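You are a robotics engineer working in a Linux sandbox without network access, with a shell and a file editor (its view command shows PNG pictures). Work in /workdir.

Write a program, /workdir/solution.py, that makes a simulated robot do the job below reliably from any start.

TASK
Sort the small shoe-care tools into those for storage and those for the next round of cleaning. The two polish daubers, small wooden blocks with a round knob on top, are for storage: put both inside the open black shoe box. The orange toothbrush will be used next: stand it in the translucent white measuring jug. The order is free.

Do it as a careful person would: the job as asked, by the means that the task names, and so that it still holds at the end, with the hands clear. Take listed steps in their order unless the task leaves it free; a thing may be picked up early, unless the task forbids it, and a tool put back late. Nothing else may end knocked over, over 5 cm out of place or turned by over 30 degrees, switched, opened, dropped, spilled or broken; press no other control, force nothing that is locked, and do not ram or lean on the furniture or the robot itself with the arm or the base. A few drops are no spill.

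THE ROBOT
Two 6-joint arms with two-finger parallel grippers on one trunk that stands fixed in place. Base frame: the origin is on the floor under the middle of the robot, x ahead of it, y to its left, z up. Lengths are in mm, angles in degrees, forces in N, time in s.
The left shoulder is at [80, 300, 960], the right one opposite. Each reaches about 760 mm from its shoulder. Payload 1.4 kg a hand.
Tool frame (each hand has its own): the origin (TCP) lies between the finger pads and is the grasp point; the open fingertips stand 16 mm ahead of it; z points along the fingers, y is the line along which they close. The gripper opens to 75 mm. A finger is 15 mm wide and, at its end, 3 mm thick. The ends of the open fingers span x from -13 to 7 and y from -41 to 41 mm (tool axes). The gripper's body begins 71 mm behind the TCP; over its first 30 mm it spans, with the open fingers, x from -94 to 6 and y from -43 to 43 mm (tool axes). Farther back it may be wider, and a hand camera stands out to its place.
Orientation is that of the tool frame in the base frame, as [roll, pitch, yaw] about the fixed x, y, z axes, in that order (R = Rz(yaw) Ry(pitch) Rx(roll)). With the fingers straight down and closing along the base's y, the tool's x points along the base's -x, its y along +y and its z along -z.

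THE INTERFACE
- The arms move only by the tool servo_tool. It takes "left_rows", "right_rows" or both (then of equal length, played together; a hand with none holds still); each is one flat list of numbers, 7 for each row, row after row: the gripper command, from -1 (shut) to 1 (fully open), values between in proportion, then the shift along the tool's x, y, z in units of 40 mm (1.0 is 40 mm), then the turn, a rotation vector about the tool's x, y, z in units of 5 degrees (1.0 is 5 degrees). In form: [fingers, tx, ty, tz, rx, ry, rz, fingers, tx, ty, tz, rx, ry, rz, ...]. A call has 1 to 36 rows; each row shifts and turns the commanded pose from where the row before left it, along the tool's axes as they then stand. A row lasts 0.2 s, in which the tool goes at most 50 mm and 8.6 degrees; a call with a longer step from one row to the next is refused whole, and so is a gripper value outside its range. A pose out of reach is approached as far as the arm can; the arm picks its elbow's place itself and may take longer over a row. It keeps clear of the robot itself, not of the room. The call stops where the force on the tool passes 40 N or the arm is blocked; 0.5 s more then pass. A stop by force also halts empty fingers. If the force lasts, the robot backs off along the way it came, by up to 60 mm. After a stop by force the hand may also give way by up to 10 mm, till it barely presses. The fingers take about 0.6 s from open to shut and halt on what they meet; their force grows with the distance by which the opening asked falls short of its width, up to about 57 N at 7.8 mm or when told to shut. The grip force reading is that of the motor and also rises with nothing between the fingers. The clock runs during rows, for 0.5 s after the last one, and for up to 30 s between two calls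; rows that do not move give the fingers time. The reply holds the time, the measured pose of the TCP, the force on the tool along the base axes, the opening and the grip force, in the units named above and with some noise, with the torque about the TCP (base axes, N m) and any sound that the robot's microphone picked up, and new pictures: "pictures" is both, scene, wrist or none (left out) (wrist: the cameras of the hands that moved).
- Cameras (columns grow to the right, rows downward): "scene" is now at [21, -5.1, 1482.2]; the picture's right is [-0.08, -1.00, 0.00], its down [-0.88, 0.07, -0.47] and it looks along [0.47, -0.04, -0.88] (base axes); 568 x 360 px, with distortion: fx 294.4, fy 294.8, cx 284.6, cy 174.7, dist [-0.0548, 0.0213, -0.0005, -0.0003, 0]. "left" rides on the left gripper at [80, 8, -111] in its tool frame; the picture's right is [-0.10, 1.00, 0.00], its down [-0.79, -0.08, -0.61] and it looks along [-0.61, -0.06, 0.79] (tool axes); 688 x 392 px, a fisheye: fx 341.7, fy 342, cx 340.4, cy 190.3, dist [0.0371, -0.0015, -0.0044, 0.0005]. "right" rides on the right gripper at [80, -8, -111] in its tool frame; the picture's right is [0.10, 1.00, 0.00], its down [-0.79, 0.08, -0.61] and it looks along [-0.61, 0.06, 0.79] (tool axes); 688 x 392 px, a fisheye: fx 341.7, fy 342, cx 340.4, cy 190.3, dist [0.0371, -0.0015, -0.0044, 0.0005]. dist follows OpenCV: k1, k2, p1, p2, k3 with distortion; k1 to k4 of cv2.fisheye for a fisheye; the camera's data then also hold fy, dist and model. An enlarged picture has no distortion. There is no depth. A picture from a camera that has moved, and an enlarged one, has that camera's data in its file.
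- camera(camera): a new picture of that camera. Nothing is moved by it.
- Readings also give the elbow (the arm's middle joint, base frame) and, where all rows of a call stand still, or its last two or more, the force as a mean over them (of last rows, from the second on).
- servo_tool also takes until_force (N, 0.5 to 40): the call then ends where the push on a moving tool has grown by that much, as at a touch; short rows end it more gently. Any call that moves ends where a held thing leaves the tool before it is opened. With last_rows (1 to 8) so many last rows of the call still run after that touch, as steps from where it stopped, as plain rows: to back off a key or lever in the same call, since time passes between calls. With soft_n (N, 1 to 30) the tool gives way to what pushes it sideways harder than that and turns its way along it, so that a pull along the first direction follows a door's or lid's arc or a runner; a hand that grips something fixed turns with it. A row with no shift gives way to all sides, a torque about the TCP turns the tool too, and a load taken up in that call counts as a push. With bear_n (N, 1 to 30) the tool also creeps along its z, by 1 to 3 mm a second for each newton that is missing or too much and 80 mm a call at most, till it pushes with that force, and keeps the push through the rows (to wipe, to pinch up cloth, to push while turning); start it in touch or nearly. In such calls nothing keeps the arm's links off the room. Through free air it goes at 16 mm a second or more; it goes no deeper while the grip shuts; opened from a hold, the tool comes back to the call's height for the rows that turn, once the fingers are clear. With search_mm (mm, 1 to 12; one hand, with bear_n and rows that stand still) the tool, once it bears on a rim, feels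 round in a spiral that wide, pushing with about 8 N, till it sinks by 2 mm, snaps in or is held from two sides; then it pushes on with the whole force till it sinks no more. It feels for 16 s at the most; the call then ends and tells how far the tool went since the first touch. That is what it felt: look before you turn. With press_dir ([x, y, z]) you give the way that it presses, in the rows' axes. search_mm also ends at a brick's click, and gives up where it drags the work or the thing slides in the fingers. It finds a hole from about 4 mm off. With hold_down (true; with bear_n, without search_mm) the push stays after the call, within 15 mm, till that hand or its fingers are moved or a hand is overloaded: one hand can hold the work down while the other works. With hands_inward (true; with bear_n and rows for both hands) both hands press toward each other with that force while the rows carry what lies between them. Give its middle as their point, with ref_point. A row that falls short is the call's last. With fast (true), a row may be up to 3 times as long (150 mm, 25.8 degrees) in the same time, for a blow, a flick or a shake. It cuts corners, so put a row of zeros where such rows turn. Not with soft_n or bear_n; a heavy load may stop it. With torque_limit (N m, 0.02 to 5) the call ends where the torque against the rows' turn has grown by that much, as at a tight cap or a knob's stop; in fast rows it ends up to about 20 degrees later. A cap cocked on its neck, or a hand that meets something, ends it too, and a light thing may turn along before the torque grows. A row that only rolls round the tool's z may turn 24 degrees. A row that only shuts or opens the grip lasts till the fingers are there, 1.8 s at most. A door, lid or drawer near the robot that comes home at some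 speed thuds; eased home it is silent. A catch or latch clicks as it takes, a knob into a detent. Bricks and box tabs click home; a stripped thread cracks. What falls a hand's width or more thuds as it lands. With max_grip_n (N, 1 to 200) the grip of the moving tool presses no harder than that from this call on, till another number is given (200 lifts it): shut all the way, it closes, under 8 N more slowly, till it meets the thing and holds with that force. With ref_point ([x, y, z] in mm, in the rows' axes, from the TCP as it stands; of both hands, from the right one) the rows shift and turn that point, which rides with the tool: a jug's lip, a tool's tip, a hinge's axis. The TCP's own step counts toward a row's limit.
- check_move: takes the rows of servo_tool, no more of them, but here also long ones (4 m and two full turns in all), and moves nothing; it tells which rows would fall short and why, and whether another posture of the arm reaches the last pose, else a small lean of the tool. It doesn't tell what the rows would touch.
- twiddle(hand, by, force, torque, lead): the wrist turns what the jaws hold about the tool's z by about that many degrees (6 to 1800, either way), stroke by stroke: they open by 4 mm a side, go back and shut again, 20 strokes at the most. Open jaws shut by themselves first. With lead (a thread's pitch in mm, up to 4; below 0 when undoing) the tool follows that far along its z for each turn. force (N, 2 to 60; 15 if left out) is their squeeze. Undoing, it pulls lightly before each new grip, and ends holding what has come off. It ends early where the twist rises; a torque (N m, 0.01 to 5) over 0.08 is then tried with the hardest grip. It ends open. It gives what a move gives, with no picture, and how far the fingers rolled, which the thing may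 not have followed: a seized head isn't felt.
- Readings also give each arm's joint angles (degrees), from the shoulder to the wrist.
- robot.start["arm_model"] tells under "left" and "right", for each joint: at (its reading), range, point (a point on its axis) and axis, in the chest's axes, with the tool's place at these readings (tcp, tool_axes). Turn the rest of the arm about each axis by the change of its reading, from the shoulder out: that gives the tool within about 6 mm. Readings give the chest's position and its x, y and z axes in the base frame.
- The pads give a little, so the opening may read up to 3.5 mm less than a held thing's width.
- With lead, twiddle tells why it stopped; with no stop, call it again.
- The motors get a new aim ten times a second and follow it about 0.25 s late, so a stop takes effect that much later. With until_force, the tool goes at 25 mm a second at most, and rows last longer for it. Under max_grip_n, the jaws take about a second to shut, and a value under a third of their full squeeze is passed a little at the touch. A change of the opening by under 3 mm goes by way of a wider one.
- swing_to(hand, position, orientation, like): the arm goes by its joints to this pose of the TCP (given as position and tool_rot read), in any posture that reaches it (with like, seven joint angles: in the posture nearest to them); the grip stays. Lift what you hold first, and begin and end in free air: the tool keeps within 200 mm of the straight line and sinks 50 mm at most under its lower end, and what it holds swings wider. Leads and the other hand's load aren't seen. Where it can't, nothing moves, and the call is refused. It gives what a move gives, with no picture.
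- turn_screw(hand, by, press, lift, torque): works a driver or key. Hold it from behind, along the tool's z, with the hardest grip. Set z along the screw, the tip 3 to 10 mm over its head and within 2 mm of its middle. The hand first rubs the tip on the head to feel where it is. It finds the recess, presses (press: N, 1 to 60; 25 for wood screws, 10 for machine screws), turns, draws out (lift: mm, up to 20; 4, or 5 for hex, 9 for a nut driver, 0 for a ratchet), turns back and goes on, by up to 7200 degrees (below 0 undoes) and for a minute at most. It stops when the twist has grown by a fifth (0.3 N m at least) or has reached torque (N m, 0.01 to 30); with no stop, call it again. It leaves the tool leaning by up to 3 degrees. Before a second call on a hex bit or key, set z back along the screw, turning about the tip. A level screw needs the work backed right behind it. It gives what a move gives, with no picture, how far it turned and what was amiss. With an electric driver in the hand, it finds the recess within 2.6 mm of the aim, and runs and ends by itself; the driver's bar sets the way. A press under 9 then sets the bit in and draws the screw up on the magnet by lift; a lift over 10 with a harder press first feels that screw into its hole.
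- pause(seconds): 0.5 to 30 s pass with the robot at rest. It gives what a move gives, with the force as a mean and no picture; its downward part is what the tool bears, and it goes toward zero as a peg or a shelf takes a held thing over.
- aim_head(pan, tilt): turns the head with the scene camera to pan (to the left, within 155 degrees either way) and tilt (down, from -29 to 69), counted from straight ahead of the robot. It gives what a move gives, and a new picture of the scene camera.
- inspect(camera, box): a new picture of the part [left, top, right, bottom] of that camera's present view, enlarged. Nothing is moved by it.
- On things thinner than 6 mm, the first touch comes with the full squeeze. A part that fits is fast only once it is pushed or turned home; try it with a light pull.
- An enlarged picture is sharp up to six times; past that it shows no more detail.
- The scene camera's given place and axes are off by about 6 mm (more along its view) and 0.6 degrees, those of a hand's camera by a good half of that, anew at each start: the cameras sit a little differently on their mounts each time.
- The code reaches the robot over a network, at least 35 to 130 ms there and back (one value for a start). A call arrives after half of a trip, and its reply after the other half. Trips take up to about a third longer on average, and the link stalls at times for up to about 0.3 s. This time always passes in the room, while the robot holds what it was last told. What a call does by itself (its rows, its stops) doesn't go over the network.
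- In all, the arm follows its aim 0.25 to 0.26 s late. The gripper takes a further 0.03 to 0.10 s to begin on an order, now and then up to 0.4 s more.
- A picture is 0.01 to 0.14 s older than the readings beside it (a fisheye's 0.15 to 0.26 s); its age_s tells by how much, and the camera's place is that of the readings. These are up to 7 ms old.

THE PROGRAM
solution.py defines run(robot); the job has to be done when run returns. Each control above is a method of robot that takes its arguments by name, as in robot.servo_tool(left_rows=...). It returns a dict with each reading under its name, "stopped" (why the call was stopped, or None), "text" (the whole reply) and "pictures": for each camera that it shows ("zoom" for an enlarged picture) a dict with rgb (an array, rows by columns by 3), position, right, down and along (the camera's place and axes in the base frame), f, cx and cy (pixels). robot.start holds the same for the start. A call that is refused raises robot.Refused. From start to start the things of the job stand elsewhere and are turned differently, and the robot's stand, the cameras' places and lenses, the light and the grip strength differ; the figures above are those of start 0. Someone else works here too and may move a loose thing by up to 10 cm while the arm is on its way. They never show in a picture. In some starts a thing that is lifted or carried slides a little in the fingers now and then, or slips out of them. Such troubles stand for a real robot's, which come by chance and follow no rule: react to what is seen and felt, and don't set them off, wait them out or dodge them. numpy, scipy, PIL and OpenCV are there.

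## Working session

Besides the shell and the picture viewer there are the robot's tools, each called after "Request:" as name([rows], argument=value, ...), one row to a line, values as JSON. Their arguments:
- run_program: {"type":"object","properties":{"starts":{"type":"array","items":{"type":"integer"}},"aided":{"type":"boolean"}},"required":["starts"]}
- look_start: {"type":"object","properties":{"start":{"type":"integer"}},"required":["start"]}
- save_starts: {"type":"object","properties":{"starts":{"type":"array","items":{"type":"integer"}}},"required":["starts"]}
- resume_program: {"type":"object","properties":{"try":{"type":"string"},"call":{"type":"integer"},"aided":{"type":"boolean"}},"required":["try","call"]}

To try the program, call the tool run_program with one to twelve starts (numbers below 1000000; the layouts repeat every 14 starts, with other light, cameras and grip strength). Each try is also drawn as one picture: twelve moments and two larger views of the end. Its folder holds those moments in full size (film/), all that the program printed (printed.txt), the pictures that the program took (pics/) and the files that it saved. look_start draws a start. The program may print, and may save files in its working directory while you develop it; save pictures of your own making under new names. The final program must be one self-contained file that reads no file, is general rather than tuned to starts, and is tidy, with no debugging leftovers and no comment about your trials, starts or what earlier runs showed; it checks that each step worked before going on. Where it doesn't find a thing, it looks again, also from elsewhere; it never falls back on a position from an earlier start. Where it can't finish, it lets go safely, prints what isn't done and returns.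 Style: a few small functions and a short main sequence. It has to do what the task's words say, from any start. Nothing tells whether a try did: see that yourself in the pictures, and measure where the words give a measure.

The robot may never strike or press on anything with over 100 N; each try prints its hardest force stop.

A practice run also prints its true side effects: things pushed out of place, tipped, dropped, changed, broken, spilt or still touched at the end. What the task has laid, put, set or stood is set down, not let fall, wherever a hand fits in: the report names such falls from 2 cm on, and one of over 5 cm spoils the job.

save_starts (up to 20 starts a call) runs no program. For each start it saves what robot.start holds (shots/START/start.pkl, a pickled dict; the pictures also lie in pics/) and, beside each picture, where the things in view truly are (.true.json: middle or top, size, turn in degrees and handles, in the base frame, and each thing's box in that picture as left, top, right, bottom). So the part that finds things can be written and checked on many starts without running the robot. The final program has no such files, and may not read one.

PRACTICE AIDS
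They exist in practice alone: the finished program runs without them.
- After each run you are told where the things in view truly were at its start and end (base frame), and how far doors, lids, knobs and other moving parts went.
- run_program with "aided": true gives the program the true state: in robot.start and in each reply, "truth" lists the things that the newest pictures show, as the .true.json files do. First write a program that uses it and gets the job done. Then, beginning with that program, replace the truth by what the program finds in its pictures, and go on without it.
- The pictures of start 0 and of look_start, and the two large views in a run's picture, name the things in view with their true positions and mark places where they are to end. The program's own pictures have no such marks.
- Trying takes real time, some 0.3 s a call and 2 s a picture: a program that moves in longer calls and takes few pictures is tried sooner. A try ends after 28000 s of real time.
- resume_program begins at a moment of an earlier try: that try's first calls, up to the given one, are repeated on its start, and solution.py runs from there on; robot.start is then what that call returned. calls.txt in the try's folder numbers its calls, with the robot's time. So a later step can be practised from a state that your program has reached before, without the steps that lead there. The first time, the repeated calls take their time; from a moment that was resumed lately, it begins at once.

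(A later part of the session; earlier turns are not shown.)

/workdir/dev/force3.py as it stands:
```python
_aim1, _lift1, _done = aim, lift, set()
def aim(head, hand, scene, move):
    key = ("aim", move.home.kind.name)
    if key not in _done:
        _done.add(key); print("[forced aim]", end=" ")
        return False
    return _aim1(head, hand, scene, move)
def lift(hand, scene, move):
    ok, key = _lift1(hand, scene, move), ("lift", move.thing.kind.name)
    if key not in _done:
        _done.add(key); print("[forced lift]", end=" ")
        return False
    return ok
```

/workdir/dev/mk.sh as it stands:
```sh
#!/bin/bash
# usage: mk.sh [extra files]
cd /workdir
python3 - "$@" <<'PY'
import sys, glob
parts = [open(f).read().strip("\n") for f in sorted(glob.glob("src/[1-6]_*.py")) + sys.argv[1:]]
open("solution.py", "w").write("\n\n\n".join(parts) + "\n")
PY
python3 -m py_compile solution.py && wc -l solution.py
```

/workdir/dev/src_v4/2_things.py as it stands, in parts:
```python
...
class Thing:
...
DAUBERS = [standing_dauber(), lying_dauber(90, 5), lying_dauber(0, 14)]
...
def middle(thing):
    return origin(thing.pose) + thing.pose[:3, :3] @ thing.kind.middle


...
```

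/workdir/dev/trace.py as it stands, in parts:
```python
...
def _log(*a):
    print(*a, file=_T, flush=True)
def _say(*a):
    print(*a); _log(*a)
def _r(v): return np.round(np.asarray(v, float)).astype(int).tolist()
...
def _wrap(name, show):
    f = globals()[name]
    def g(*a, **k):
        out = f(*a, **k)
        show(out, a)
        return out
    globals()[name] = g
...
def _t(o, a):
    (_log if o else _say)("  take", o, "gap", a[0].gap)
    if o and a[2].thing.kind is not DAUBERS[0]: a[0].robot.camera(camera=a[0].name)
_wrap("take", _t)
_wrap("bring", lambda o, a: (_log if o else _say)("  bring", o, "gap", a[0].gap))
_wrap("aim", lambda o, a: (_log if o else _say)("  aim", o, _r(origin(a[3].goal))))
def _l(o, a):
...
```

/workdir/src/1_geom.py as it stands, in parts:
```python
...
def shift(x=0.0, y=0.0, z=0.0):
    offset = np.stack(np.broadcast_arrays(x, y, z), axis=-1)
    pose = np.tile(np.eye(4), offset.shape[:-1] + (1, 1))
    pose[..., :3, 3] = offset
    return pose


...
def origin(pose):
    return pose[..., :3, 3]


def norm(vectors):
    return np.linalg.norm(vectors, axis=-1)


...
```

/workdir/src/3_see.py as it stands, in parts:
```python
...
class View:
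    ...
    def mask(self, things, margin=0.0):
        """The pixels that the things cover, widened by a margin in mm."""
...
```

```bash
cd /workdir; cat src/1_geom.py src/2_things.py
```

```text
"""Put both polish daubers in the shoe box and stand the toothbrush in the measuring jug.

The head camera finds the things by fitting their outlines, a planner picks a hand and a grip
that reach and stay clear, and the hand's own camera corrects the last centimetres.
Poses are 4x4 matrices in the base frame (mm, degrees); most functions take stacks of them.
"""
import copy
import itertools
from dataclasses import dataclass, field, replace
from functools import partial

import cv2
import numpy as np
from scipy.spatial.transform import Rotation

TABLE = 750.0
X, Y, Z = np.eye(3)
SIDES = {"left": 1, "right": -1}


# ---------------------------------------------------------------- geometry

def shift(x=0.0, y=0.0, z=0.0):
    offset = np.stack(np.broadcast_arrays(x, y, z), axis=-1)
    pose = np.tile(np.eye(4), offset.shape[:-1] + (1, 1))
    pose[..., :3, 3] = offset
    return pose


def turn(axis, degrees):
    vector = np.asarray(degrees, float)[..., None] * axis
    pose = np.tile(np.eye(4), vector.shape[:-1] + (1, 1))
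    matrices = Rotation.from_rotvec(vector.reshape(-1, 3), degrees=True).as_matrix()
    pose[..., :3, :3] = matrices.reshape(vector.shape + (3,))
    return pose


def combos(*factors):
    """All products that take one pose from each stack."""
    poses = np.eye(4)[None]
    for factor in factors:
        poses = (poses[:, None] @ factor.reshape(1, -1, 4, 4)).reshape(-1, 4, 4)
    return poses


def place(pose, points):
    return points @ np.swapaxes(pose[..., :3, :3], -1, -2) + pose[..., None, :3, 3]


def origin(pose):
    return pose[..., :3, 3]


def norm(vectors):
    return np.linalg.norm(vectors, axis=-1)


def angle_of(pose):
    cosine = (np.trace(pose[..., :3, :3], axis1=-2, axis2=-1) - 1) / 2
    return np.degrees(np.arccos(np.clip(cosine, -1, 1)))


DOWN = turn(Y, 180)


# ---------------------------------------------------------------- the arms

UPPER_ARM, FOREARM, WRIST = 264.0, (245.0, 60.0), 74.0
TCP_FROM_WRIST = (44.0, 0.0, 166.3)
EMPTY_GAP, FULL_GAP = 0.8, 75.0
HAND_CAMERA = np.array([[80.0, 0.0, -111.0]])
JOINT_LOW = np.array([-145, -88, 2, -88, -88, -118])
JOINT_HIGH = np.array([145, 118, 175, 88, 88, 118])


def arm_foot(hand):
    return np.array([60.0, 300.0 * SIDES[hand], 960.0])


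def arm_frames(hand, joints):
    """Frames at the elbow, the two wrist joints and the tool."""
    pan, shoulder, elbow, pitch, yaw, roll = np.moveaxis(joints, -1, 0)
    first = shift(*arm_foot(hand)) @ turn(Z, pan) @ shift(20) @ turn(Y, shoulder) @ shift(z=UPPER_ARM)
    second = first @ turn(Y, elbow - 90) @ shift(FOREARM[0], 0, FOREARM[1])
    third = second @ turn(Y, pitch) @ shift(WRIST)
    return first, second, third, third @ turn(Z, yaw) @ turn(Y, 90) @ turn(Z, roll) @ shift(*TCP_FROM_WRIST)


def solve_arm(hand, tool):
    """Joint angles for a tool pose, and about how many mm of reach are to spare there."""
    wrist = origin(tool) - tool[..., :3, :3] @ TCP_FROM_WRIST - arm_foot(hand)
    pan = np.arctan2(wrist[..., 1], wrist[..., 0])
    axes = (turn(Z, -np.degrees(pan)) @ tool)[..., :3, :3]
    dip = np.arctan2(-axes[..., 2, 2], axes[..., 0, 2])
    yaw = np.arcsin(np.clip(axes[..., 1, 2], -1, 1))
    roll = np.arctan2(axes[..., 1, 0], axes[..., 1, 1])
    out = norm(wrist[..., :2]) - 20 - WRIST * np.cos(dip)
    up = wrist[..., 2] + WRIST * np.sin(dip)
    a, b, c = UPPER_ARM, np.hypot(*FOREARM), np.hypot(out, up)
    shoulder = np.arctan2(out, up) - np.arccos(np.clip((a * a + c * c - b * b) / (2 * a * c), -1, 1))
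    elbow = np.arccos(np.clip((c * c - a * a - b * b) / (2 * a * b), -1, 1)) + np.arctan2(*FOREARM[::-1])
    joints = np.degrees(np.stack([pan, shoulder, elbow, dip + np.pi / 2 - shoulder - elbow, yaw, roll], -1))
    slack = np.minimum(joints - JOINT_LOW, JOINT_HIGH - joints).min(-1)
    return joints, np.minimum(a + b - c, 2.5 * slack)


def within_reach(hand, tool, pivot, spare=12.0):
    """The tool pose, leant outward about a point by as little as brings it within reach."""
    away = (origin(tool) - arm_foot(hand)) * [1, 1, 0]
    axis = np.cross(away / norm(away)[..., None], Z)
    centre = shift(*np.moveaxis(pivot, -1, 0))
    relative = shift(*np.moveaxis(-pivot, -1, 0)) @ tool
    options = np.array([centre @ turn(axis, lean) @ relative for lean in range(0, 19, 3)])
    best = np.minimum(solve_arm(hand, options)[1], spare).argmax(0)
    return np.take_along_axis(options, best[None, ..., None, None], 0)[0]


def joint_path(hand, tools, steps):
    """Tool poses along the way that goes by the joints through the given ones."""
    joints = solve_arm(hand, np.array(tools))[0]
    legs = [np.linspace(a, b, steps, endpoint=False) for a, b in zip(joints, joints[1:])]
    return arm_frames(hand, np.concatenate(legs + [joints[-1:]]))[-1]


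FINGERTIP_BALLS = np.array([(0, 1, 10, 7), (-5, 2, -4, 10)])
FINGER_BALLS = np.array([(-3, 4, -22, 10), (-22, 4, -24, 10), (-6, 10, -40, 12), (-42, 8, -40, 12),
                         (-8, 16, -57, 15), (-35, 16, -57, 15), (-60, 16, -57, 14), (-84, 16, -59, 12)])
BODY_BALLS = np.array([(-14, 26, -82, 19), (-14, -26, -82, 19), (-74, 26, -82, 19), (-74, -26, -82, 19),
                       (-44, 0, -105, 36), (-44, 0, -140, 32), (5, 0, -123, 9), (30, 0, -123, 9),
                       (55, 0, -123, 9), (88, 6, -122, 17), (88, -6, -122, 17)])


def hand_balls(gap):
    """Balls (x, y, z, radius) that fill the hand in the tool frame; the fingertips' come first."""
    finger = np.vstack([FINGERTIP_BALLS, FINGER_BALLS]) + [0, gap / 2, 0, 0]
    return np.vstack([np.stack([finger, finger * [1, -1, 1, 1]], 1).reshape(-1, 4), BODY_BALLS])


def arm_balls(hand, tool, gap):
    """Centres (base frame) and radii of the balls that fill the hand and the arm."""
    balls = hand_balls(gap)
    elbow, pitch, yaw, _ = arm_frames(hand, solve_arm(hand, tool)[0])
    links = [origin(yaw), origin(yaw @ shift(z=55))]
    links += [origin(pitch) + part * (origin(elbow) - origin(pitch)) for part in (0, .25, .5, .75, 1)]
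    links += [origin(elbow) + part * (arm_foot(hand) - origin(elbow)) for part in (.25, .5)]
    centres = np.concatenate([place(tool, balls[:, :3]), np.stack(links, -2)], -2)
    return centres, np.concatenate([balls[:, 3], [42, 46, 50, 48, 52, 55, 55, 55, 55]])


# ---------------------------------------------------------------- the things

@dataclass(eq=False)
class Kind:
    """A thing's shape in its own frame, whose origin lies on the table."""
    name: str
    parts: list                    # (colours, corners) of convex pieces
    halo: float                    # how far around its outline a picture is compared
    step: float                    # it is looked for in turns of this size ...
    period: float                  # ... up to the turn after which it looks the same
    balls: np.ndarray = None       # (x, y, z, radius) that fill it
    grips: np.ndarray = None       # tool poses that hold it
    costs: np.ndarray = None       # how much less each grip is liked, in mm of clearance
    homing: np.ndarray = None      # the grips with which it may fit into the box or the jug
    sides: tuple = (0,)            # each grip also works turned by these angles about the origin
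    rolls: tuple = (np.eye(4),)    # the ways in which it may lie for the same grips
    gaps: tuple = (FULL_GAP,) * 2  # the least and the most opening to come with
    width: tuple = ()              # the least and the most opening at which it is held well
    flat: bool = False             # whether it is gripped right at the table
    middle: np.ndarray = None      # of its extent, unless given

    def __post_init__(self):
        if self.middle is None:
            corners = np.vstack([corners for _, corners in self.parts])
            self.middle = (corners.min(0) + corners.max(0)) / 2


@dataclass(eq=False)
class Thing:
    kind: Kind
    pose: np.ndarray
    score: float = 0.0        # how well it fits the picture that it was found in
    aside: np.ndarray = None  # the shift by which it is drawn clear before it is lifted


@dataclass
class Scene:
    missed: list                                # tool poses at which a step has failed
    box: Thing = None
    jug: Thing = None
    loose: list = field(default_factory=list)   # daubers and toothbrush on the table
    in_box: list = field(default_factory=list)
    in_jug: list = field(default_factory=list)
    edge: float = None                          # x of the table's near edge
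    clutter: np.ndarray = None                  # map of the distance to whatever else is on the table

    @property
    def tools(self):
        return self.loose + self.in_box + self.in_jug

    @property
    def standing(self):
        """All that is known to be on the table itself."""
        return [thing for thing in (self.box, self.jug) if thing] + self.loose


CIRCLE = np.exp(2j * np.pi * np.arange(20) / 20)


def lathe(*profile):
    """A solid turned about z, from (radius, z) pairs."""
    return np.array([(r * c.real, r * c.imag, z) for r, z in profile for c in CIRCLE])


def rod(*profile):
    """A solid lying along x, from (x, half width, half height) triples."""
    return np.array([(x, w * c.real, 4 + h * c.imag) for x, w, h in profile for c in CIRCLE[::2]])


def slab(length, width, low, high, bevel=0.0, x=0.0):
    return np.array([(x + i * (length / 2 - a), j * (width / 2 - b), z) for i in (-1, 1) for j in (-1, 1)
                     for a, b in ((bevel, 0), (0, bevel)) for z in (low, high)])


def tilt_of(grips):
    return np.degrees(np.arccos(np.clip(-grips[:, 2, 2], -1, 1)))


BOX_INSIDE, BOX_HEIGHT, BOX_FLOOR = np.array([305.0, 185.0]), 116.0, 3.0
JUG_RADII, JUG_HEIGHT, JUG_FLOOR = (50.0, 60.0), 145.0, 4.0
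CLUTTER_HEIGHT = 60.0
MAP_CORNER, MAP_CELL, MAP_SHAPE = np.array([320.0, -480.0]), 4.0, (130, 220)

BOX = Kind("shoe box", [("black", slab(311, 191, 0, BOX_HEIGHT)),
                        ("tan", slab(*BOX_INSIDE, BOX_HEIGHT, BOX_HEIGHT))], halo=14, step=15, period=180)
JUG = Kind("measuring jug",
           [("white", lathe((JUG_RADII[0], 0), (JUG_RADII[1], JUG_HEIGHT))),
            ("white", np.vstack([lathe((50, 100), (JUG_RADII[1], JUG_HEIGHT)), (-72, 0, JUG_HEIGHT)])),
            ("white", slab(36, 20, 122, 138, x=74)), ("white", slab(10, 20, 32, 130, 3, x=94))],
           halo=10, step=30, period=360,
           balls=np.array([(74, 0, 128, 16)] + [(92, 0, z, 14) for z in (40, 62, 84, 106, 126)]))

DAUBER_PARTS = [("black", slab(40, 28, 0, 16.5, 4)),
                ("tan", np.vstack([slab(46, 34, 19, 26, 5), slab(41, 29, 16.5, 29.5, 4)])),
                ("tan brown", lathe((8, 29), (7.5, 51))),
                ("tan brown", lathe((7.5, 51), (13, 66), (11.5, 77), (2, 80)))]
DAUBER_BALLS = np.array([(9, 0, 16, 19), (-9, 0, 16, 19), (0, 0, 44, 9), (0, 0, 68, 13)])


def standing_dauber():
    """It is taken by the knob, from any side."""
    grips = combos(shift(z=69), turn(Y, -np.arange(0, 73, 3)), DOWN, shift(10, 0, 4))
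    return Kind("dauber", DAUBER_PARTS, halo=7, step=45, period=180, balls=DAUBER_BALLS, grips=grips,
                costs=tilt_of(grips) / 15, homing=np.ones(len(grips), bool), sides=tuple(range(0, 360, 6)),
                gaps=(50, 70), width=(21.4, 30))


def lying_dauber(spin, slope):
    """It lies on one of its sides with the knob over the origin, and is taken by that."""
    laid = shift(z=13) @ turn(Y, 90 + slope) @ turn(Z, spin) @ shift(z=-67)
    parts = [(colours, place(laid, corners)) for colours, corners in DAUBER_PARTS]
    balls = np.c_[place(laid, DAUBER_BALLS[:, :3]), DAUBER_BALLS[:, 3]]
    grips = combos(shift(z=11), turn(X, [0, -10, 10, -20, 20]), turn(Y, -np.arange(-24, 61, 4)), DOWN, shift(3, 0, -9))
    sides = tuple(end + side for end in (0, 180) for side in range(-50, 51, 10))
    return Kind("dauber", parts, halo=7, step=30, period=360, balls=balls, grips=grips,
                costs=tilt_of(grips) / 15 + 15 * np.abs(grips[:, 2, 1]), homing=np.ones(len(grips), bool),
                sides=sides, gaps=(48, 56), width=(9, 50), flat=True)


def toothbrush():
    """The origin is the end of the handle. It is held best near its middle; but only held by the neck,
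    with the fingers slanting toward the handle, does it reach the jug's floor from above the rim."""
    parts = [("white", rod((0, 3, 2), (5, 6.5, 4), (25, 7, 4))),
             ("white", rod((96, 5, 3.5), (150, 3, 2.5))),
             ("white", np.vstack([rod((150, 3, 2.5)), slab(30, 12, 1, 6, 3, x=175)])),
             ("white", slab(25, 10, 6, 15, 2, x=176)),
             ("orange", rod((25, 7, 4), (55, 7.8, 4), (96, 5, 3.5)))]
    balls = np.array([(x, 0, 5, 8) for x in (6, 30, 55, 80, 105, 130, 155, 182)])
    grips = combos(shift([20, 50, 85, 112, 140, 174], 0, 9), turn(Z, [0, 180]), turn(X, [0, -8, 8, -16, 16]),
                   turn(Y, -np.arange(-28, 53, 4)), DOWN, shift(z=-9))
    along, aslant = origin(grips @ shift(z=9))[:, 0].round(), np.abs(grips[:, 2, 1])
    homing = (along == 140) & (grips[:, 0, 2] < -.15) & (aslant < .2)
    leaning = tilt_of(grips) / 30 + np.where(along > 100, 180 * aslant ** 2, 25 * aslant)
    rolls = tuple(shift(z=[4, 7, 7]) @ turn(X, [0, 90, -90]) @ shift(z=-4))
    return Kind("toothbrush", parts, halo=6, step=10, period=360, balls=balls, grips=grips,
                costs=leaning + ((along - 70) / 32) ** 2, homing=homing, rolls=rolls,
                gaps=(36, 36), width=(EMPTY_GAP, 20), flat=True)


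DAUBERS = [standing_dauber(), lying_dauber(90, 5), lying_dauber(0, 14)]
TOOTHBRUSH = toothbrush()


def middle(thing):
    return origin(thing.pose) + thing.pose[:3, :3] @ thing.kind.middle


def balls_of(thing):
    return np.c_[place(thing.pose, thing.kind.balls[:, :3]), thing.kind.balls[:, 3]]


def inside(thing, points):
    """Points of the base frame in the thing's own frame."""
    return (points - origin(thing.pose)) @ thing.pose[:3, :3]


def past_box_wall(box, points):
    """How far outside the box's walls the points are, seen from above (negative inside)."""
    excess = np.abs(inside(box, points)[..., :2]) - BOX_INSIDE / 2
    return norm(np.maximum(excess, 0)) + np.minimum(excess.max(-1), 0)


def past_jug_wall(jug, points):
    local = inside(jug, points)
    return norm(local[..., :2]) - np.interp(local[..., 2], (0, JUG_HEIGHT), JUG_RADII)


def past_clutter(scene, points):
    cells = np.clip((points[..., :2] - MAP_CORNER) / MAP_CELL + .5, 0, np.subtract(MAP_SHAPE, 1)).astype(int)
    return scene.clutter[cells[..., 0], cells[..., 1]]
```

```bash
cd /workdir; python3 - <<'E'
s=open('dev/trace.py').read()
s=s.replace('''    (_log if o else _say)("  take", o, "gap", a[0].gap)
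    if o and a[2].thing.kind is not DAUBERS[0]: a[0].robot.camera(camera=a[0].name)
''','''    (_log if o else _say)("  take", o, "gap", a[1].gap)
    if o and a[3].thing.kind is not DAUBERS[0]: a[1].robot.camera(camera=a[1].name)
''')
s=s.replace('''_wrap("aim", lambda o, a: (_log if o else _say)("  aim", o, _r(origin(a[3].goal))))''','''_wrap("line_up", lambda o, a: _log("  line_up", _r(origin(a[3].goal))))
_wrap("plan_retreat", lambda o, a: _say("  retreat", _r(origin(o.goal)), f"Q{o.quality:.0f}"))
_slide0, _und0 = slide, undisturbed
def undisturbed(head, hand, scene):
    global slide
    def spy(view, thing, reach, **k):
        seen = _slide0(view, thing, reach, **k)
        d = middle(seen) - middle(thing)
        fakes = []
        for a in (0, 90, 180, 270):
            v = 70 * np.array([np.cos(np.radians(a)), np.sin(np.radians(a)), 0])
            f = _slide0(view, Thing(thing.kind, shift(*v) @ thing.pose), reach, **k)
            fakes.append(f"{norm(middle(f) - middle(thing)):.0f}:{f.score:.2f}")
        m = view.mask([thing])
        (_log if norm(d) < 14 or seen.score < .35 else _say)("  UND", thing.kind.name[-3:], _r(d[:2]), f"{seen.score:.2f}", f"open {(m * view.open).sum() / m.sum():.2f}", "fakes", *fakes)
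        return seen
    slide = spy
    try:
        return _und0(head, hand, scene)
    finally:
        slide = _slide0''')
open('dev/trace.py','w').write(s)
s=open('dev/force3.py').read()
s='''_und1, _done = undisturbed, set()
def undisturbed(head, hand, scene):
    key = (hand.holding, hand.name)
    if key not in _done:
        _done.add(key); print("[forced", key, "]", end=" ")
        return False
    return _und1(head, hand, scene)
'''
open('dev/force3.py','w').write(s)
E
dev/mk.sh dev/trace.py
```

```text
1282 solution.py
```

Request:
run_program(starts=[222,223,224,225,226,227,228,229,230,231,232,233])

```text
start 222: the program ran to its end; ended at 382 s after 194 calls; force stops 0; side effects: none; picture: runs/056_start222/film.png
truly, at the start (base frame, mm): black polish dauber middle [617.0, 48.0, 790.0], turned -61.0 degrees; shoe box middle [593.0, 306.0, 808.0], turned 91.0 degrees; brown polish dauber middle [685.0, 73.0, 790.0], turned -152.0 degrees; toothbrush middle [711.0, -47.0, 758.0], turned -173.0 degrees; measuring jug middle [521.0, -281.0, 822.0], turned 166.0 degrees; wooden shoe brush middle [765.0, -285.0, 767.0], turned -32.0 degrees; front box flap middle [730.0, 535.0, 954.0], turned to 0.1 degrees (shut -245.0, open 0.0); scrubber handle middle [761.0, -121.0, 803.0], turned to 14.9 degrees (shut 0.0, open 80.0); box lid middle [560.0, 670.0, 768.0], turned -90.0 degrees
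truly, at the end (base frame, mm): black polish dauber middle [600.0, 204.0, 794.0], turned -120.0 degrees; shoe box middle [593.0, 306.0, 808.0], turned 91.0 degrees; brown polish dauber middle [573.0, 328.0, 794.0], turned -121.0 degrees; toothbrush middle [553.0, -304.0, 843.0], turned -64.0 degrees; measuring jug middle [521.0, -281.0, 822.0], turned 166.0 degrees; front box flap middle [730.0, 535.0, 954.0], turned to 0.1 degrees (shut -245.0, open 0.0)
truly, parts that move: front box flap turns from -245 (shut) to 0 (open) degrees: 0.1 at the start, 0.1 to 0.1 on the way, 0.1 at the end; scrubber handle turns from 0 (shut) to 80 (open) degrees: 14.9 at the start, 14.9 to 14.9 on the way, 14.9 at the end; right box flap turns from -255 (shut) to 0 (open) degrees: 0.1 at the start, 0.1 to 0.1 on the way, 0.1 at the end
ld19 rt15   sight [-54, -30, 58] 0.32
  take False gap 35.9
The toothbrush wasn't picked up.
  lower False dz 15 gap 35.9
ld*24 ld26 rt*10   take False gap 0.0
The toothbrush wasn't picked up.
  lower False dz 92 gap 0.0
rt15   take False gap 5.7
The toothbrush wasn't picked up.
Stopped: stopped in row 6 (right hand): the held thing left the tool; the commanded pose is now the measured one
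   stop: r  the held thing left the tool;  [577, 26, 792] gap 0.0
  lower False dz 1 gap 0.0
rt15 Done: both daubers are in the box and the toothbrush stands in the jug.

start 223: the program ran to its end; ended at 277 s after 137 calls; force stops 0; side effects: none; picture: runs/056_start223/film.png
truly, at the start (base frame, mm): black polish dauber middle [510.0, -3.0, 790.0], turned 157.0 degrees; shoe box middle [503.0, 263.0, 808.0], turned 1.0 degrees; brown polish dauber middle [648.0, 49.0, 790.0], turned -53.0 degrees; toothbrush middle [510.0, -155.0, 758.0], turned -180.0 degrees; measuring jug middle [470.0, -372.0, 822.0], turned 96.0 degrees; front box flap middle [680.0, 485.0, 954.0], turned to 0.1 degrees (shut -245.0, open 0.0); box lid middle [510.0, 620.0, 768.0], turned -90.0 degrees; charging lead plug middle [795.0, 281.0, 753.0], turned 165.0 degrees; wooden shoe brush middle [715.0, -335.0, 767.0], turned -32.0 degrees; scrubber handle middle [711.0, -171.0, 803.0], turned to 14.9 degrees (shut 0.0, open 80.0)
truly, at the end (base frame, mm): black polish dauber middle [477.0, 264.0, 794.0], turned 117.0 degrees; shoe box middle [503.0, 263.0, 808.0], turned 1.0 degrees; brown polish dauber middle [561.0, 261.0, 794.0], turned -45.0 degrees; toothbrush middle [483.0, -395.0, 838.0], turned -40.0 degrees; measuring jug middle [471.0, -372.0, 822.0], turned 96.0 degrees; front box flap middle [680.0, 485.0, 954.0], turned to 0.1 degrees (shut -245.0, open 0.0); box lid middle [510.0, 620.0, 768.0], turned -90.0 degrees
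truly, parts that move: front box flap turns from -245 (shut) to 0 (open) degrees: 0.1 at the start, 0.1 to 0.1 on the way, 0.1 at the end; scrubber handle turns from 0 (shut) to 80 (open) degrees: 14.9 at the start, 14.9 to 14.9 on the way, 14.9 at the end; right box flap turns from -255 (shut) to 0 (open) degrees: 0.1 at the start, 0.1 to 0.1 on the way, 0.1 at the end
ld25 ld27 rt15   sight [-44, -14, 66] 0.38
  take False gap 36.0
The toothbrush wasn't picked up.
  lower False dz 16 gap 36.0
rt*16 rt22 Done: both daubers are in the box and the toothbrush stands in the jug.

start 224: the program ran to its end; ended at 325 s after 155 calls; force stops 0; side effects: none; picture: runs/056_start224/film.png
truly, at the start (base frame, mm): black polish dauber middle [464.0, -1.0, 790.0], turned -83.0 degrees; shoe box middle [584.0, 243.0, 808.0], turned -79.0 degrees; brown polish dauber middle [686.0, 21.0, 790.0], turned 33.0 degrees; toothbrush middle [518.0, -98.0, 758.0], turned 29.0 degrees; measuring jug middle [553.0, -283.0, 822.0], turned 172.0 degrees; box lid middle [560.0, 620.0, 768.0], turned -90.0 degrees; front box flap middle [730.0, 485.0, 954.0], turned to 0.1 degrees (shut -245.0, open 0.0); wooden shoe brush middle [765.0, -335.0, 767.0], turned -32.0 degrees; scrubber handle middle [761.0, -171.0, 803.0], turned to 14.9 degrees (shut 0.0, open 80.0)
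truly, at the end (base frame, mm): black polish dauber middle [537.0, 230.0, 794.0], turned 73.0 degrees; shoe box middle [584.0, 243.0, 808.0], turned -79.0 degrees; brown polish dauber middle [612.0, 235.0, 794.0], turned -34.0 degrees; toothbrush middle [572.0, -301.0, 840.0], turned -81.0 degrees; measuring jug middle [553.0, -283.0, 822.0], turned 172.0 degrees; front box flap middle [730.0, 485.0, 954.0], turned to 0.1 degrees (shut -245.0, open 0.0)
truly, parts that move: front box flap turns from -245 (shut) to 0 (open) degrees: 0.1 at the start, 0.1 to 0.1 on the way, 0.1 at the end; scrubber handle turns from 0 (shut) to 80 (open) degrees: 14.9 at the start, 14.9 to 14.9 on the way, 14.9 at the end; right box flap turns from -255 (shut) to 0 (open) degrees: 0.1 at the start, 0.1 to 0.1 on the way, 0.1 at the end
ld27 S too[510, -99]/28:0.80 dau[679, 18]/31:0.92 B dauL[553, 236]/27:0.63 J 0
ld18 rt*17   sight [15, -60, 4] 0.73
  take False gap 36.1
The toothbrush wasn't picked up.
  lower False dz 29 gap 36.1
rt*17 rt19 S B dau[623, 240]/72:0.72 dauL[560, 239]/29:0.60 J 1
Done: both daubers are in the box and the toothbrush stands in the jug.

start 225: the program ran to its end; ended at 200 s after 105 calls; force stops 0; side effects: none; picture: runs/056_start225/film.png
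truly, at the start (base frame, mm): black polish dauber middle [475.0, 112.0, 790.0], turned -171.0 degrees; shoe box middle [528.0, 371.0, 808.0], turned 80.0 degrees; brown polish dauber middle [626.0, 121.0, 790.0], turned -107.0 degrees; toothbrush middle [528.0, -21.0, 758.0], turned -174.0 degrees; measuring jug middle [540.0, -249.0, 822.0], turned 179.0 degrees; wooden shoe brush middle [765.0, -235.0, 767.0], turned -32.0 degrees; scrubber handle middle [761.0, -71.0, 803.0], turned to 14.9 degrees (shut 0.0, open 80.0); front box flap middle [730.0, 585.0, 954.0], turned to 0.1 degrees (shut -245.0, open 0.0)
truly, at the end (base frame, mm): black polish dauber middle [531.0, 372.0, 794.0], turned -175.0 degrees; shoe box middle [528.0, 371.0, 808.0], turned 80.0 degrees; brown polish dauber middle [539.0, 428.0, 794.0], turned -54.0 degrees; toothbrush middle [564.0, -235.0, 840.0], turned 78.0 degrees; measuring jug middle [540.0, -249.0, 822.0], turned 179.0 degrees
truly, parts that move: scrubber handle turns from 0 (shut) to 80 (open) degrees: 14.9 at the start, 14.9 to 14.9 on the way, 14.9 at the end; front box flap turns from -245 (shut) to 0 (open) degrees: 0.1 at the start, 0.1 to 0.1 on the way, 0.1 at the end; right box flap turns from -255 (shut) to 0 (open) degrees: 0.1 at the start, 0.1 to 0.1 on the way, 0.1 at the end
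ld25 ld28 rt15 Done: both daubers are in the box and the toothbrush stands in the jug.

start 226: the program ran to its end; ended at 258 s after 147 calls; force stops 0; side effects: none; picture: runs/056_start226/film.png
truly, at the start (base frame, mm): black polish dauber middle [501.0, 69.0, 790.0], turned 166.0 degrees; shoe box middle [593.0, 280.0, 808.0], turned 80.0 degrees; brown polish dauber middle [705.0, -9.0, 790.0], turned -170.0 degrees; toothbrush middle [586.0, -97.0, 758.0], turned 162.0 degrees; measuring jug middle [523.0, -284.0, 822.0], turned 141.0 degrees; wooden shoe brush middle [765.0, -285.0, 767.0], turned -32.0 degrees; front box flap middle [730.0, 535.0, 954.0], turned to 0.1 degrees (shut -245.0, open 0.0); box lid middle [560.0, 670.0, 768.0], turned -90.0 degrees; scrubber handle middle [761.0, -121.0, 803.0], turned to 14.9 degrees (shut 0.0, open 80.0)
truly, at the end (base frame, mm): black polish dauber middle [570.0, 236.0, 794.0], turned -132.0 degrees; shoe box middle [593.0, 280.0, 808.0], turned 80.0 degrees; brown polish dauber middle [580.0, 187.0, 794.0], turned 168.0 degrees; toothbrush middle [544.0, -309.0, 840.0], turned -65.0 degrees; measuring jug middle [523.0, -284.0, 822.0], turned 141.0 degrees; front box flap middle [730.0, 535.0, 954.0], turned to 0.1 degrees (shut -245.0, open 0.0)
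truly, parts that move: front box flap turns from -245 (shut) to 0 (open) degrees: 0.1 at the start, 0.1 to 0.1 on the way, 0.1 at the end; scrubber handle turns from 0 (shut) to 80 (open) degrees: 14.9 at the start, 14.9 to 14.9 on the way, 14.9 at the end; right box flap turns from -255 (shut) to 0 (open) degrees: 0.1 at the start, 0.1 to 0.1 on the way, 0.1 at the end
ld24 rt15   UND jug [19, -97] 0.35 open 0.00 fakes 107:0.29 161:0.09 83:0.28 95:0.41
rd*16 ld18 Done: both daubers are in the box and the toothbrush stands in the jug.

start 227: the program ran to its end; ended at 262 s after 139 calls; force stops 0; side effects: none; picture: runs/056_start227/film.png
truly, at the start (base frame, mm): black polish dauber middle [560.0, 116.0, 790.0], turned -59.0 degrees; shoe box middle [565.0, 282.0, 808.0], turned -1.0 degrees; brown polish dauber middle [664.0, 122.0, 790.0], turned -35.0 degrees; toothbrush middle [615.0, -18.0, 758.0], turned 1.0 degrees; measuring jug middle [481.0, -236.0, 822.0], turned 126.0 degrees; wooden shoe brush middle [715.0, -235.0, 767.0], turned -32.0 degrees; scrubber handle middle [711.0, -71.0, 803.0], turned to 14.9 degrees (shut 0.0, open 80.0); front box flap middle [680.0, 585.0, 954.0], turned to 0.1 degrees (shut -245.0, open 0.0); white scrubber middle [778.0, -105.0, 778.0], turned -27.0 degrees; scrubber pad middle [771.0, -101.0, 759.0]; box lid middle [510.0, 720.0, 768.0], turned -90.0 degrees
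truly, at the end (base frame, mm): black polish dauber middle [548.0, 275.0, 794.0], turned -18.0 degrees; shoe box middle [565.0, 282.0, 808.0], turned -1.0 degrees; brown polish dauber middle [617.0, 273.0, 794.0], turned -62.0 degrees; toothbrush middle [510.0, -246.0, 841.0], turned 32.0 degrees; measuring jug middle [482.0, -236.0, 822.0], turned 126.0 degrees; front box flap middle [680.0, 585.0, 954.0], turned to 0.1 degrees (shut -245.0, open 0.0)
truly, parts that move: scrubber handle turns from 0 (shut) to 80 (open) degrees: 14.9 at the start, 14.9 to 14.9 on the way, 14.9 at the end; front box flap turns from -245 (shut) to 0 (open) degrees: 0.1 at the start, 0.1 to 0.1 on the way, 0.1 at the end; right box flap turns from -255 (shut) to 0 (open) degrees: 0.1 at the start, 0.1 to 0.1 on the way, 0.1 at the end
ld21 ld22 lt*13 rt20 Done: both daubers are in the box and the toothbrush stands in the jug.

start 228: the program ran to its end; ended at 204 s after 104 calls; force stops 0; side effects: none; picture: runs/056_start228/film.png
truly, at the start (base frame, mm): black polish dauber middle [471.0, 78.0, 790.0], turned 126.0 degrees; shoe box middle [473.0, 325.0, 808.0], turned -94.0 degrees; brown polish dauber middle [637.0, 167.0, 790.0], turned -88.0 degrees; toothbrush middle [470.0, -29.0, 758.0], turned 153.0 degrees; measuring jug middle [470.0, -252.0, 822.0], turned 13.0 degrees; front box flap middle [680.0, 535.0, 954.0], turned to 0.1 degrees (shut -245.0, open 0.0); box lid middle [510.0, 670.0, 768.0], turned -90.0 degrees; charging lead plug middle [795.0, 331.0, 753.0], turned 165.0 degrees; wooden shoe brush middle [715.0, -285.0, 767.0], turned -32.0 degrees
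truly, at the end (base frame, mm): black polish dauber middle [473.0, 322.0, 794.0], turned 158.0 degrees; shoe box middle [473.0, 325.0, 808.0], turned -94.0 degrees; brown polish dauber middle [475.0, 382.0, 794.0], turned -33.0 degrees; toothbrush middle [479.0, -240.0, 844.0], turned 24.0 degrees; measuring jug middle [471.0, -252.0, 822.0], turned 13.0 degrees; front box flap middle [680.0, 535.0, 954.0], turned to 0.1 degrees (shut -245.0, open 0.0)
truly, parts that move: front box flap turns from -245 (shut) to 0 (open) degrees: 0.1 at the start, 0.1 to 0.1 on the way, 0.1 at the end; right box flap turns from -255 (shut) to 0 (open) degrees: 0.1 at the start, 0.1 to 0.1 on the way, 0.1 at the end; scrubber handle turns from 0 (shut) to 80 (open) degrees: 14.9 at the start, 14.9 to 14.9 on the way, 14.9 at the end
ld17 ld28 rt22   lower True dz -27 gap 7.6
Done: both daubers are in the box and the toothbrush stands in the jug.

start 229: the program ran to its end; ended at 565 s after 289 calls; force stops 0; side effects: none; picture: runs/056_start229/film.png
truly, at the start (base frame, mm): black polish dauber middle [534.0, 20.0, 790.0], turned -6.0 degrees; shoe box middle [592.0, 226.0, 808.0], turned -6.0 degrees; brown polish dauber middle [695.0, 71.0, 790.0], turned 52.0 degrees; toothbrush middle [516.0, -33.0, 758.0], turned 6.0 degrees; measuring jug middle [566.0, -191.0, 822.0], turned 65.0 degrees; wooden shoe brush middle [765.0, -285.0, 767.0], turned -32.0 degrees; front box flap middle [730.0, 535.0, 954.0], turned to 0.1 degrees (shut -245.0, open 0.0); scrubber handle middle [761.0, -121.0, 803.0], turned to 14.9 degrees (shut 0.0, open 80.0); box lid middle [560.0, 670.0, 768.0], turned -90.0 degrees
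truly, at the end (base frame, mm): black polish dauber middle [570.0, 228.0, 794.0], turned -53.0 degrees; shoe box middle [592.0, 226.0, 808.0], turned -6.0 degrees; brown polish dauber middle [644.0, 213.0, 794.0], turned 20.0 degrees; toothbrush middle [579.0, -213.0, 842.0], turned -28.0 degrees; measuring jug middle [566.0, -191.0, 822.0], turned 65.0 degrees; front box flap middle [730.0, 535.0, 954.0], turned to 0.1 degrees (shut -245.0, open 0.0)
truly, parts that move: front box flap turns from -245 (shut) to 0 (open) degrees: 0.1 at the start, 0.1 to 0.1 on the way, 0.1 at the end; scrubber handle turns from 0 (shut) to 80 (open) degrees: 14.9 at the start, 14.9 to 14.9 on the way, 14.9 at the end; right box flap turns from -255 (shut) to 0 (open) degrees: 0.1 at the start, 0.1 to 0.1 on the way, 0.1 at the end
ld27 ld10   lower True dz 21 gap 23.3
rt*10   sight [-21, -32, 29] 0.61
  sight [52, -32, -32] 0.89
  take False gap 36.1
The toothbrush wasn't picked up.
  lower False dz 19 gap 36.1
rt*7 Stopped: stopped in row 9 (right hand): the held thing left the tool; the commanded pose is now the measured one
   stop: r  the held thing left the tool;  [555, -76, 811] gap 0.0
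  take False gap 0.0
The toothbrush wasn't picked up.
  lower False dz 23 gap 0.0
rt*6 rt*4 lt*22 rt17 Stopped: stopped in row 10 (right hand): the held thing left the tool; the commanded pose is now the measured one
   stop: r  the held thing left the tool;  [539, -32, 912] gap 0.0
  take False gap 0.0
The toothbrush wasn't picked up.
  lower False dz 111 gap 0.0
rt19 Done: both daubers are in the box and the toothbrush stands in the jug.

start 230: the program ran to its end; ended at 318 s after 159 calls; force stops 0; side effects: none; picture: runs/056_start230/film.png
truly, at the start (base frame, mm): black polish dauber middle [444.0, 24.0, 790.0], turned -87.0 degrees; shoe box middle [567.0, 227.0, 808.0], turned 89.0 degrees; brown polish dauber middle [651.0, 26.0, 790.0], turned 21.0 degrees; toothbrush middle [560.0, -90.0, 758.0], turned -19.0 degrees; measuring jug middle [521.0, -251.0, 822.0], turned 33.0 degrees; wooden shoe brush middle [715.0, -335.0, 767.0], turned -32.0 degrees; front box flap middle [680.0, 485.0, 954.0], turned to 0.1 degrees (shut -245.0, open 0.0); scrubber handle middle [711.0, -171.0, 803.0], turned to 14.9 degrees (shut 0.0, open 80.0); box lid middle [510.0, 620.0, 768.0], turned -90.0 degrees; white scrubber middle [778.0, -205.0, 778.0], turned -27.0 degrees; scrubber pad middle [771.0, -201.0, 759.0]; charging lead plug middle [795.0, 281.0, 753.0], turned 165.0 degrees
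truly, at the end (base frame, mm): black polish dauber middle [552.0, 208.0, 794.0], turned 44.0 degrees; shoe box middle [567.0, 227.0, 808.0], turned 89.0 degrees; brown polish dauber middle [568.0, 281.0, 794.0], turned 106.0 degrees; toothbrush middle [525.0, -279.0, 844.0], turned -45.0 degrees; measuring jug middle [521.0, -251.0, 822.0], turned 33.0 degrees; front box flap middle [680.0, 485.0, 954.0], turned to 0.1 degrees (shut -245.0, open 0.0); box lid middle [510.0, 620.0, 768.0], turned -90.0 degrees
truly, parts that move: front box flap turns from -245 (shut) to 0 (open) degrees: 0.1 at the start, 0.1 to 0.1 on the way, 0.1 at the end; scrubber handle turns from 0 (shut) to 80 (open) degrees: 14.9 at the start, 14.9 to 14.9 on the way, 14.9 at the end; right box flap turns from -255 (shut) to 0 (open) degrees: 0.1 at the start, 0.1 to 0.1 on the way, 0.1 at the end
ld27 rd*20 ld26 rt*18 rt22 Done: both daubers are in the box and the toothbrush stands in the jug.

start 231: the program ran to its end; ended at 281 s after 152 calls; force stops 0; side effects: none; picture: runs/056_start231/film.png
truly, at the start (base frame, mm): black polish dauber middle [624.0, -47.0, 790.0], turned -54.0 degrees; shoe box middle [610.0, 240.0, 808.0], turned -90.0 degrees; brown polish dauber middle [683.0, 44.0, 790.0], turned 102.0 degrees; toothbrush middle [526.0, -87.0, 758.0], turned -73.0 degrees; measuring jug middle [581.0, -378.0, 822.0], turned -21.0 degrees; box lid middle [610.0, 620.0, 768.0], turned -90.0 degrees; wooden shoe brush middle [815.0, -335.0, 767.0], turned -32.0 degrees; front box flap middle [780.0, 485.0, 954.0], turned to 0.1 degrees (shut -245.0, open 0.0); scrubber handle middle [811.0, -171.0, 803.0], turned to 14.9 degrees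 (shut 0.0, open 80.0)
truly, at the end (base frame, mm): black polish dauber middle [616.0, 163.0, 794.0], turned -108.0 degrees; shoe box middle [610.0, 240.0, 808.0], turned -90.0 degrees; brown polish dauber middle [652.0, 273.0, 794.0], turned 118.0 degrees; toothbrush middle [559.0, -394.0, 841.0], turned -70.0 degrees; measuring jug middle [581.0, -378.0, 822.0], turned -21.0 degrees
truly, parts that move: front box flap turns from -245 (shut) to 0 (open) degrees: 0.1 at the start, 0.1 to 0.1 on the way, 0.1 at the end; scrubber handle turns from 0 (shut) to 80 (open) degrees: 14.9 at the start, 14.9 to 14.9 on the way, 14.9 at the end; right box flap turns from -255 (shut) to 0 (open) degrees: 0.1 at the start, 0.1 to 0.1 on the way, 0.1 at the end
ld23 rt19 rd*4   sight [1, 4, 1] 0.54
ld19 Done: both daubers are in the box and the toothbrush stands in the jug.

start 232: the program ran to its end; ended at 308 s after 159 calls; force stops 0; side effects: none; picture: runs/056_start232/film.png
truly, at the start (base frame, mm): black polish dauber middle [644.0, -36.0, 790.0], turned 156.0 degrees; shoe box middle [512.0, 261.0, 808.0], turned -91.0 degrees; brown polish dauber middle [664.0, 31.0, 790.0], turned 67.0 degrees; toothbrush middle [512.0, -102.0, 758.0], turned 26.0 degrees; measuring jug middle [518.0, -357.0, 822.0], turned -43.0 degrees; box lid middle [560.0, 620.0, 768.0], turned -90.0 degrees; front box flap middle [730.0, 485.0, 954.0], turned to 0.1 degrees (shut -245.0, open 0.0); wooden shoe brush middle [765.0, -335.0, 767.0], turned -32.0 degrees; scrubber handle middle [761.0, -171.0, 803.0], turned to 14.9 degrees (shut 0.0, open 80.0)
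truly, at the end (base frame, mm): black polish dauber middle [503.0, 300.0, 794.0], turned -110.0 degrees; shoe box middle [512.0, 261.0, 808.0], turned -91.0 degrees; brown polish dauber middle [520.0, 198.0, 794.0], turned -16.0 degrees; toothbrush middle [523.0, -353.0, 840.0], turned -20.0 degrees; measuring jug middle [518.0, -357.0, 822.0], turned -43.0 degrees; front box flap middle [730.0, 485.0, 954.0], turned to 0.1 degrees (shut -245.0, open 0.0)
truly, parts that move: front box flap turns from -245 (shut) to 0 (open) degrees: 0.1 at the start, 0.1 to 0.1 on the way, 0.1 at the end; scrubber handle turns from 0 (shut) to 80 (open) degrees: 14.9 at the start, 14.9 to 14.9 on the way, 14.9 at the end; right box flap turns from -255 (shut) to 0 (open) degrees: 0.1 at the start, 0.1 to 0.1 on the way, 0.1 at the end
ld14 ld23 rt*18   sight [8, -9, 2] -0.02
  take False gap 35.9
The toothbrush wasn't picked up.
  lower False dz 25 gap 35.9
rt*21 rt21 Done: both daubers are in the box and the toothbrush stands in the jug.

start 233: the program ran to its end; ended at 207 s after 107 calls; force stops 0; side effects: none; picture: runs/056_start233/film.png
truly, at the start (base frame, mm): black polish dauber middle [571.0, -10.0, 790.0], turned -91.0 degrees; shoe box middle [530.0, 310.0, 808.0], turned -76.0 degrees; brown polish dauber middle [646.0, 7.0, 790.0], turned 162.0 degrees; toothbrush middle [518.0, 19.0, 758.0], turned -91.0 degrees; measuring jug middle [524.0, -312.0, 822.0], turned -83.0 degrees; wooden shoe brush middle [715.0, -285.0, 767.0], turned -32.0 degrees; scrubber handle middle [711.0, -121.0, 803.0], turned to 14.9 degrees (shut 0.0, open 80.0); front box flap middle [680.0, 535.0, 954.0], turned to 0.1 degrees (shut -245.0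, open 0.0); box lid middle [510.0, 670.0, 768.0], turned -90.0 degrees; white scrubber middle [778.0, -155.0, 778.0], turned -27.0 degrees; scrubber pad middle [771.0, -151.0, 759.0]; charging lead plug middle [795.0, 331.0, 753.0], turned 165.0 degrees
truly, at the end (base frame, mm): black polish dauber middle [521.0, 356.0, 794.0], turned 46.0 degrees; shoe box middle [530.0, 310.0, 808.0], turned -76.0 degrees; brown polish dauber middle [557.0, 258.0, 794.0], turned 103.0 degrees; toothbrush middle [520.0, -254.0, 846.0], turned 116.0 degrees; measuring jug middle [524.0, -311.0, 822.0], turned -83.0 degrees; front box flap middle [680.0, 535.0, 954.0], turned to 0.1 degrees (shut -245.0, open 0.0)
truly, parts that move: scrubber handle turns from 0 (shut) to 80 (open) degrees: 14.9 at the start, 14.9 to 14.9 on the way, 14.9 at the end; front box flap turns from -245 (shut) to 0 (open) degrees: 0.1 at the start, 0.1 to 0.1 on the way, 0.1 at the end; right box flap turns from -255 (shut) to 0 (open) degrees: 0.1 at the start, 0.1 to 0.1 on the way, 0.1 at the end
ld16 ld26 rt18 Done: both daubers are in the box and the toothbrush stands in the jug.
```

```bash
cd /workdir; ls runs/056_start222; cat runs/056_start*/trace.txt | grep UND > /tmp/und.txt; wc -l /tmp/und.txt; python3 - <<'E'
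import re, numpy as np
rows=[]
for l in open('/tmp/und.txt'):
    m=re.match(r'\s*UND (\w+) \[(-?\d+), (-?\d+)\] (-?[\d.]+) open ([\d.]+) fakes (.*)',l)
    k,dx,dy,s,o,f=m.groups()
    fk=[tuple(map(float,x.split(':'))) for x in f.split()]
    rows.append((k,np.hypot(int(dx),int(dy)),float(s),float(o),fk))
for k in ('box','jug'):
    R=[r for r in rows if r[0]==k]
    print(k,len(R))
    for lo,hi in ((0,.05),(.05,.2),(.2,.4),(.4,.6),(.6,.8),(.8,1.01)):
        Q=[r for r in R if lo<=r[3]<hi]
        if not Q: continue
        far=[r for r in Q if r[1]>20]
        fk=[f for r in Q for f in r[4]]
        print(f' open {lo}-{hi} n={len(Q)} score {min(r[2] for r in Q):.2f}..{max(r[2] for r in Q):.2f} maxnear {max([r[1] for r in Q if r[1]<=20],default=0):.0f} far',[(round(r[1]),r[2]) for r in far],'fake found',sum(f[0]<20 and f[1]>.45 for f in fk),'wrong',[(f) for f in fk if f[0]>=20 and f[1]>.45],'of',len(fk))
E
```

```text
calls.txt
film
film.png
pics
printed.txt
solution.py
trace.txt
210 /tmp/und.txt
box 105
 open 0.05-0.2 n=10 score 0.01..0.24 maxnear 8 far [(81, 0.01), (94, 0.07), (100, 0.02), (34, 0.21), (30, 0.2), (28, 0.23)] fake found 0 wrong [] of 40
 open 0.2-0.4 n=17 score 0.03..0.51 maxnear 9 far [(32, 0.21), (91, 0.08), (48, 0.14), (53, 0.11), (91, 0.05), (97, 0.03)] fake found 4 wrong [(23.0, 0.47)] of 68
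 open 0.4-0.6 n=4 score -0.00..0.67 maxnear 6 far [] fake found 5 wrong [(20.0, 0.61), (23.0, 0.56)] of 16
 open 0.6-0.8 n=5 score 0.54..0.75 maxnear 5 far [] fake found 17 wrong [(24.0, 0.47)] of 20
 open 0.8-1.01 n=69 score 0.55..0.84 maxnear 10 far [] fake found 226 wrong [(20.0, 0.69), (23.0, 0.51), (20.0, 0.61), (21.0, 0.48), (20.0, 0.5), (20.0, 0.54), (28.0, 0.47), (20.0, 0.46), (22.0, 0.54)] of 276
jug 105
 open 0-0.05 n=10 score 0.01..0.35 maxnear 10 far [(86, 0.28), (52, 0.3), (46, 0.31), (41, 0.31), (99, 0.35), (95, 0.05), (95, 0.23)] fake found 0 wrong [] of 40
 open 0.05-0.2 n=12 score 0.15..0.59 maxnear 7 far [(62, 0.26), (60, 0.15)] fake found 8 wrong [] of 48
 open 0.2-0.4 n=11 score 0.18..0.70 maxnear 6 far [] fake found 36 wrong [] of 44
 open 0.4-0.6 n=4 score 0.24..0.74 maxnear 3 far [(93, 0.24)] fake found 12 wrong [] of 16
 open 0.6-0.8 n=2 score 0.00..0.57 maxnear 0 far [] fake found 4 wrong [] of 8
 open 0.8-1.01 n=66 score 0.84..0.98 maxnear 3 far [] fake found 264 wrong [] of 264
```

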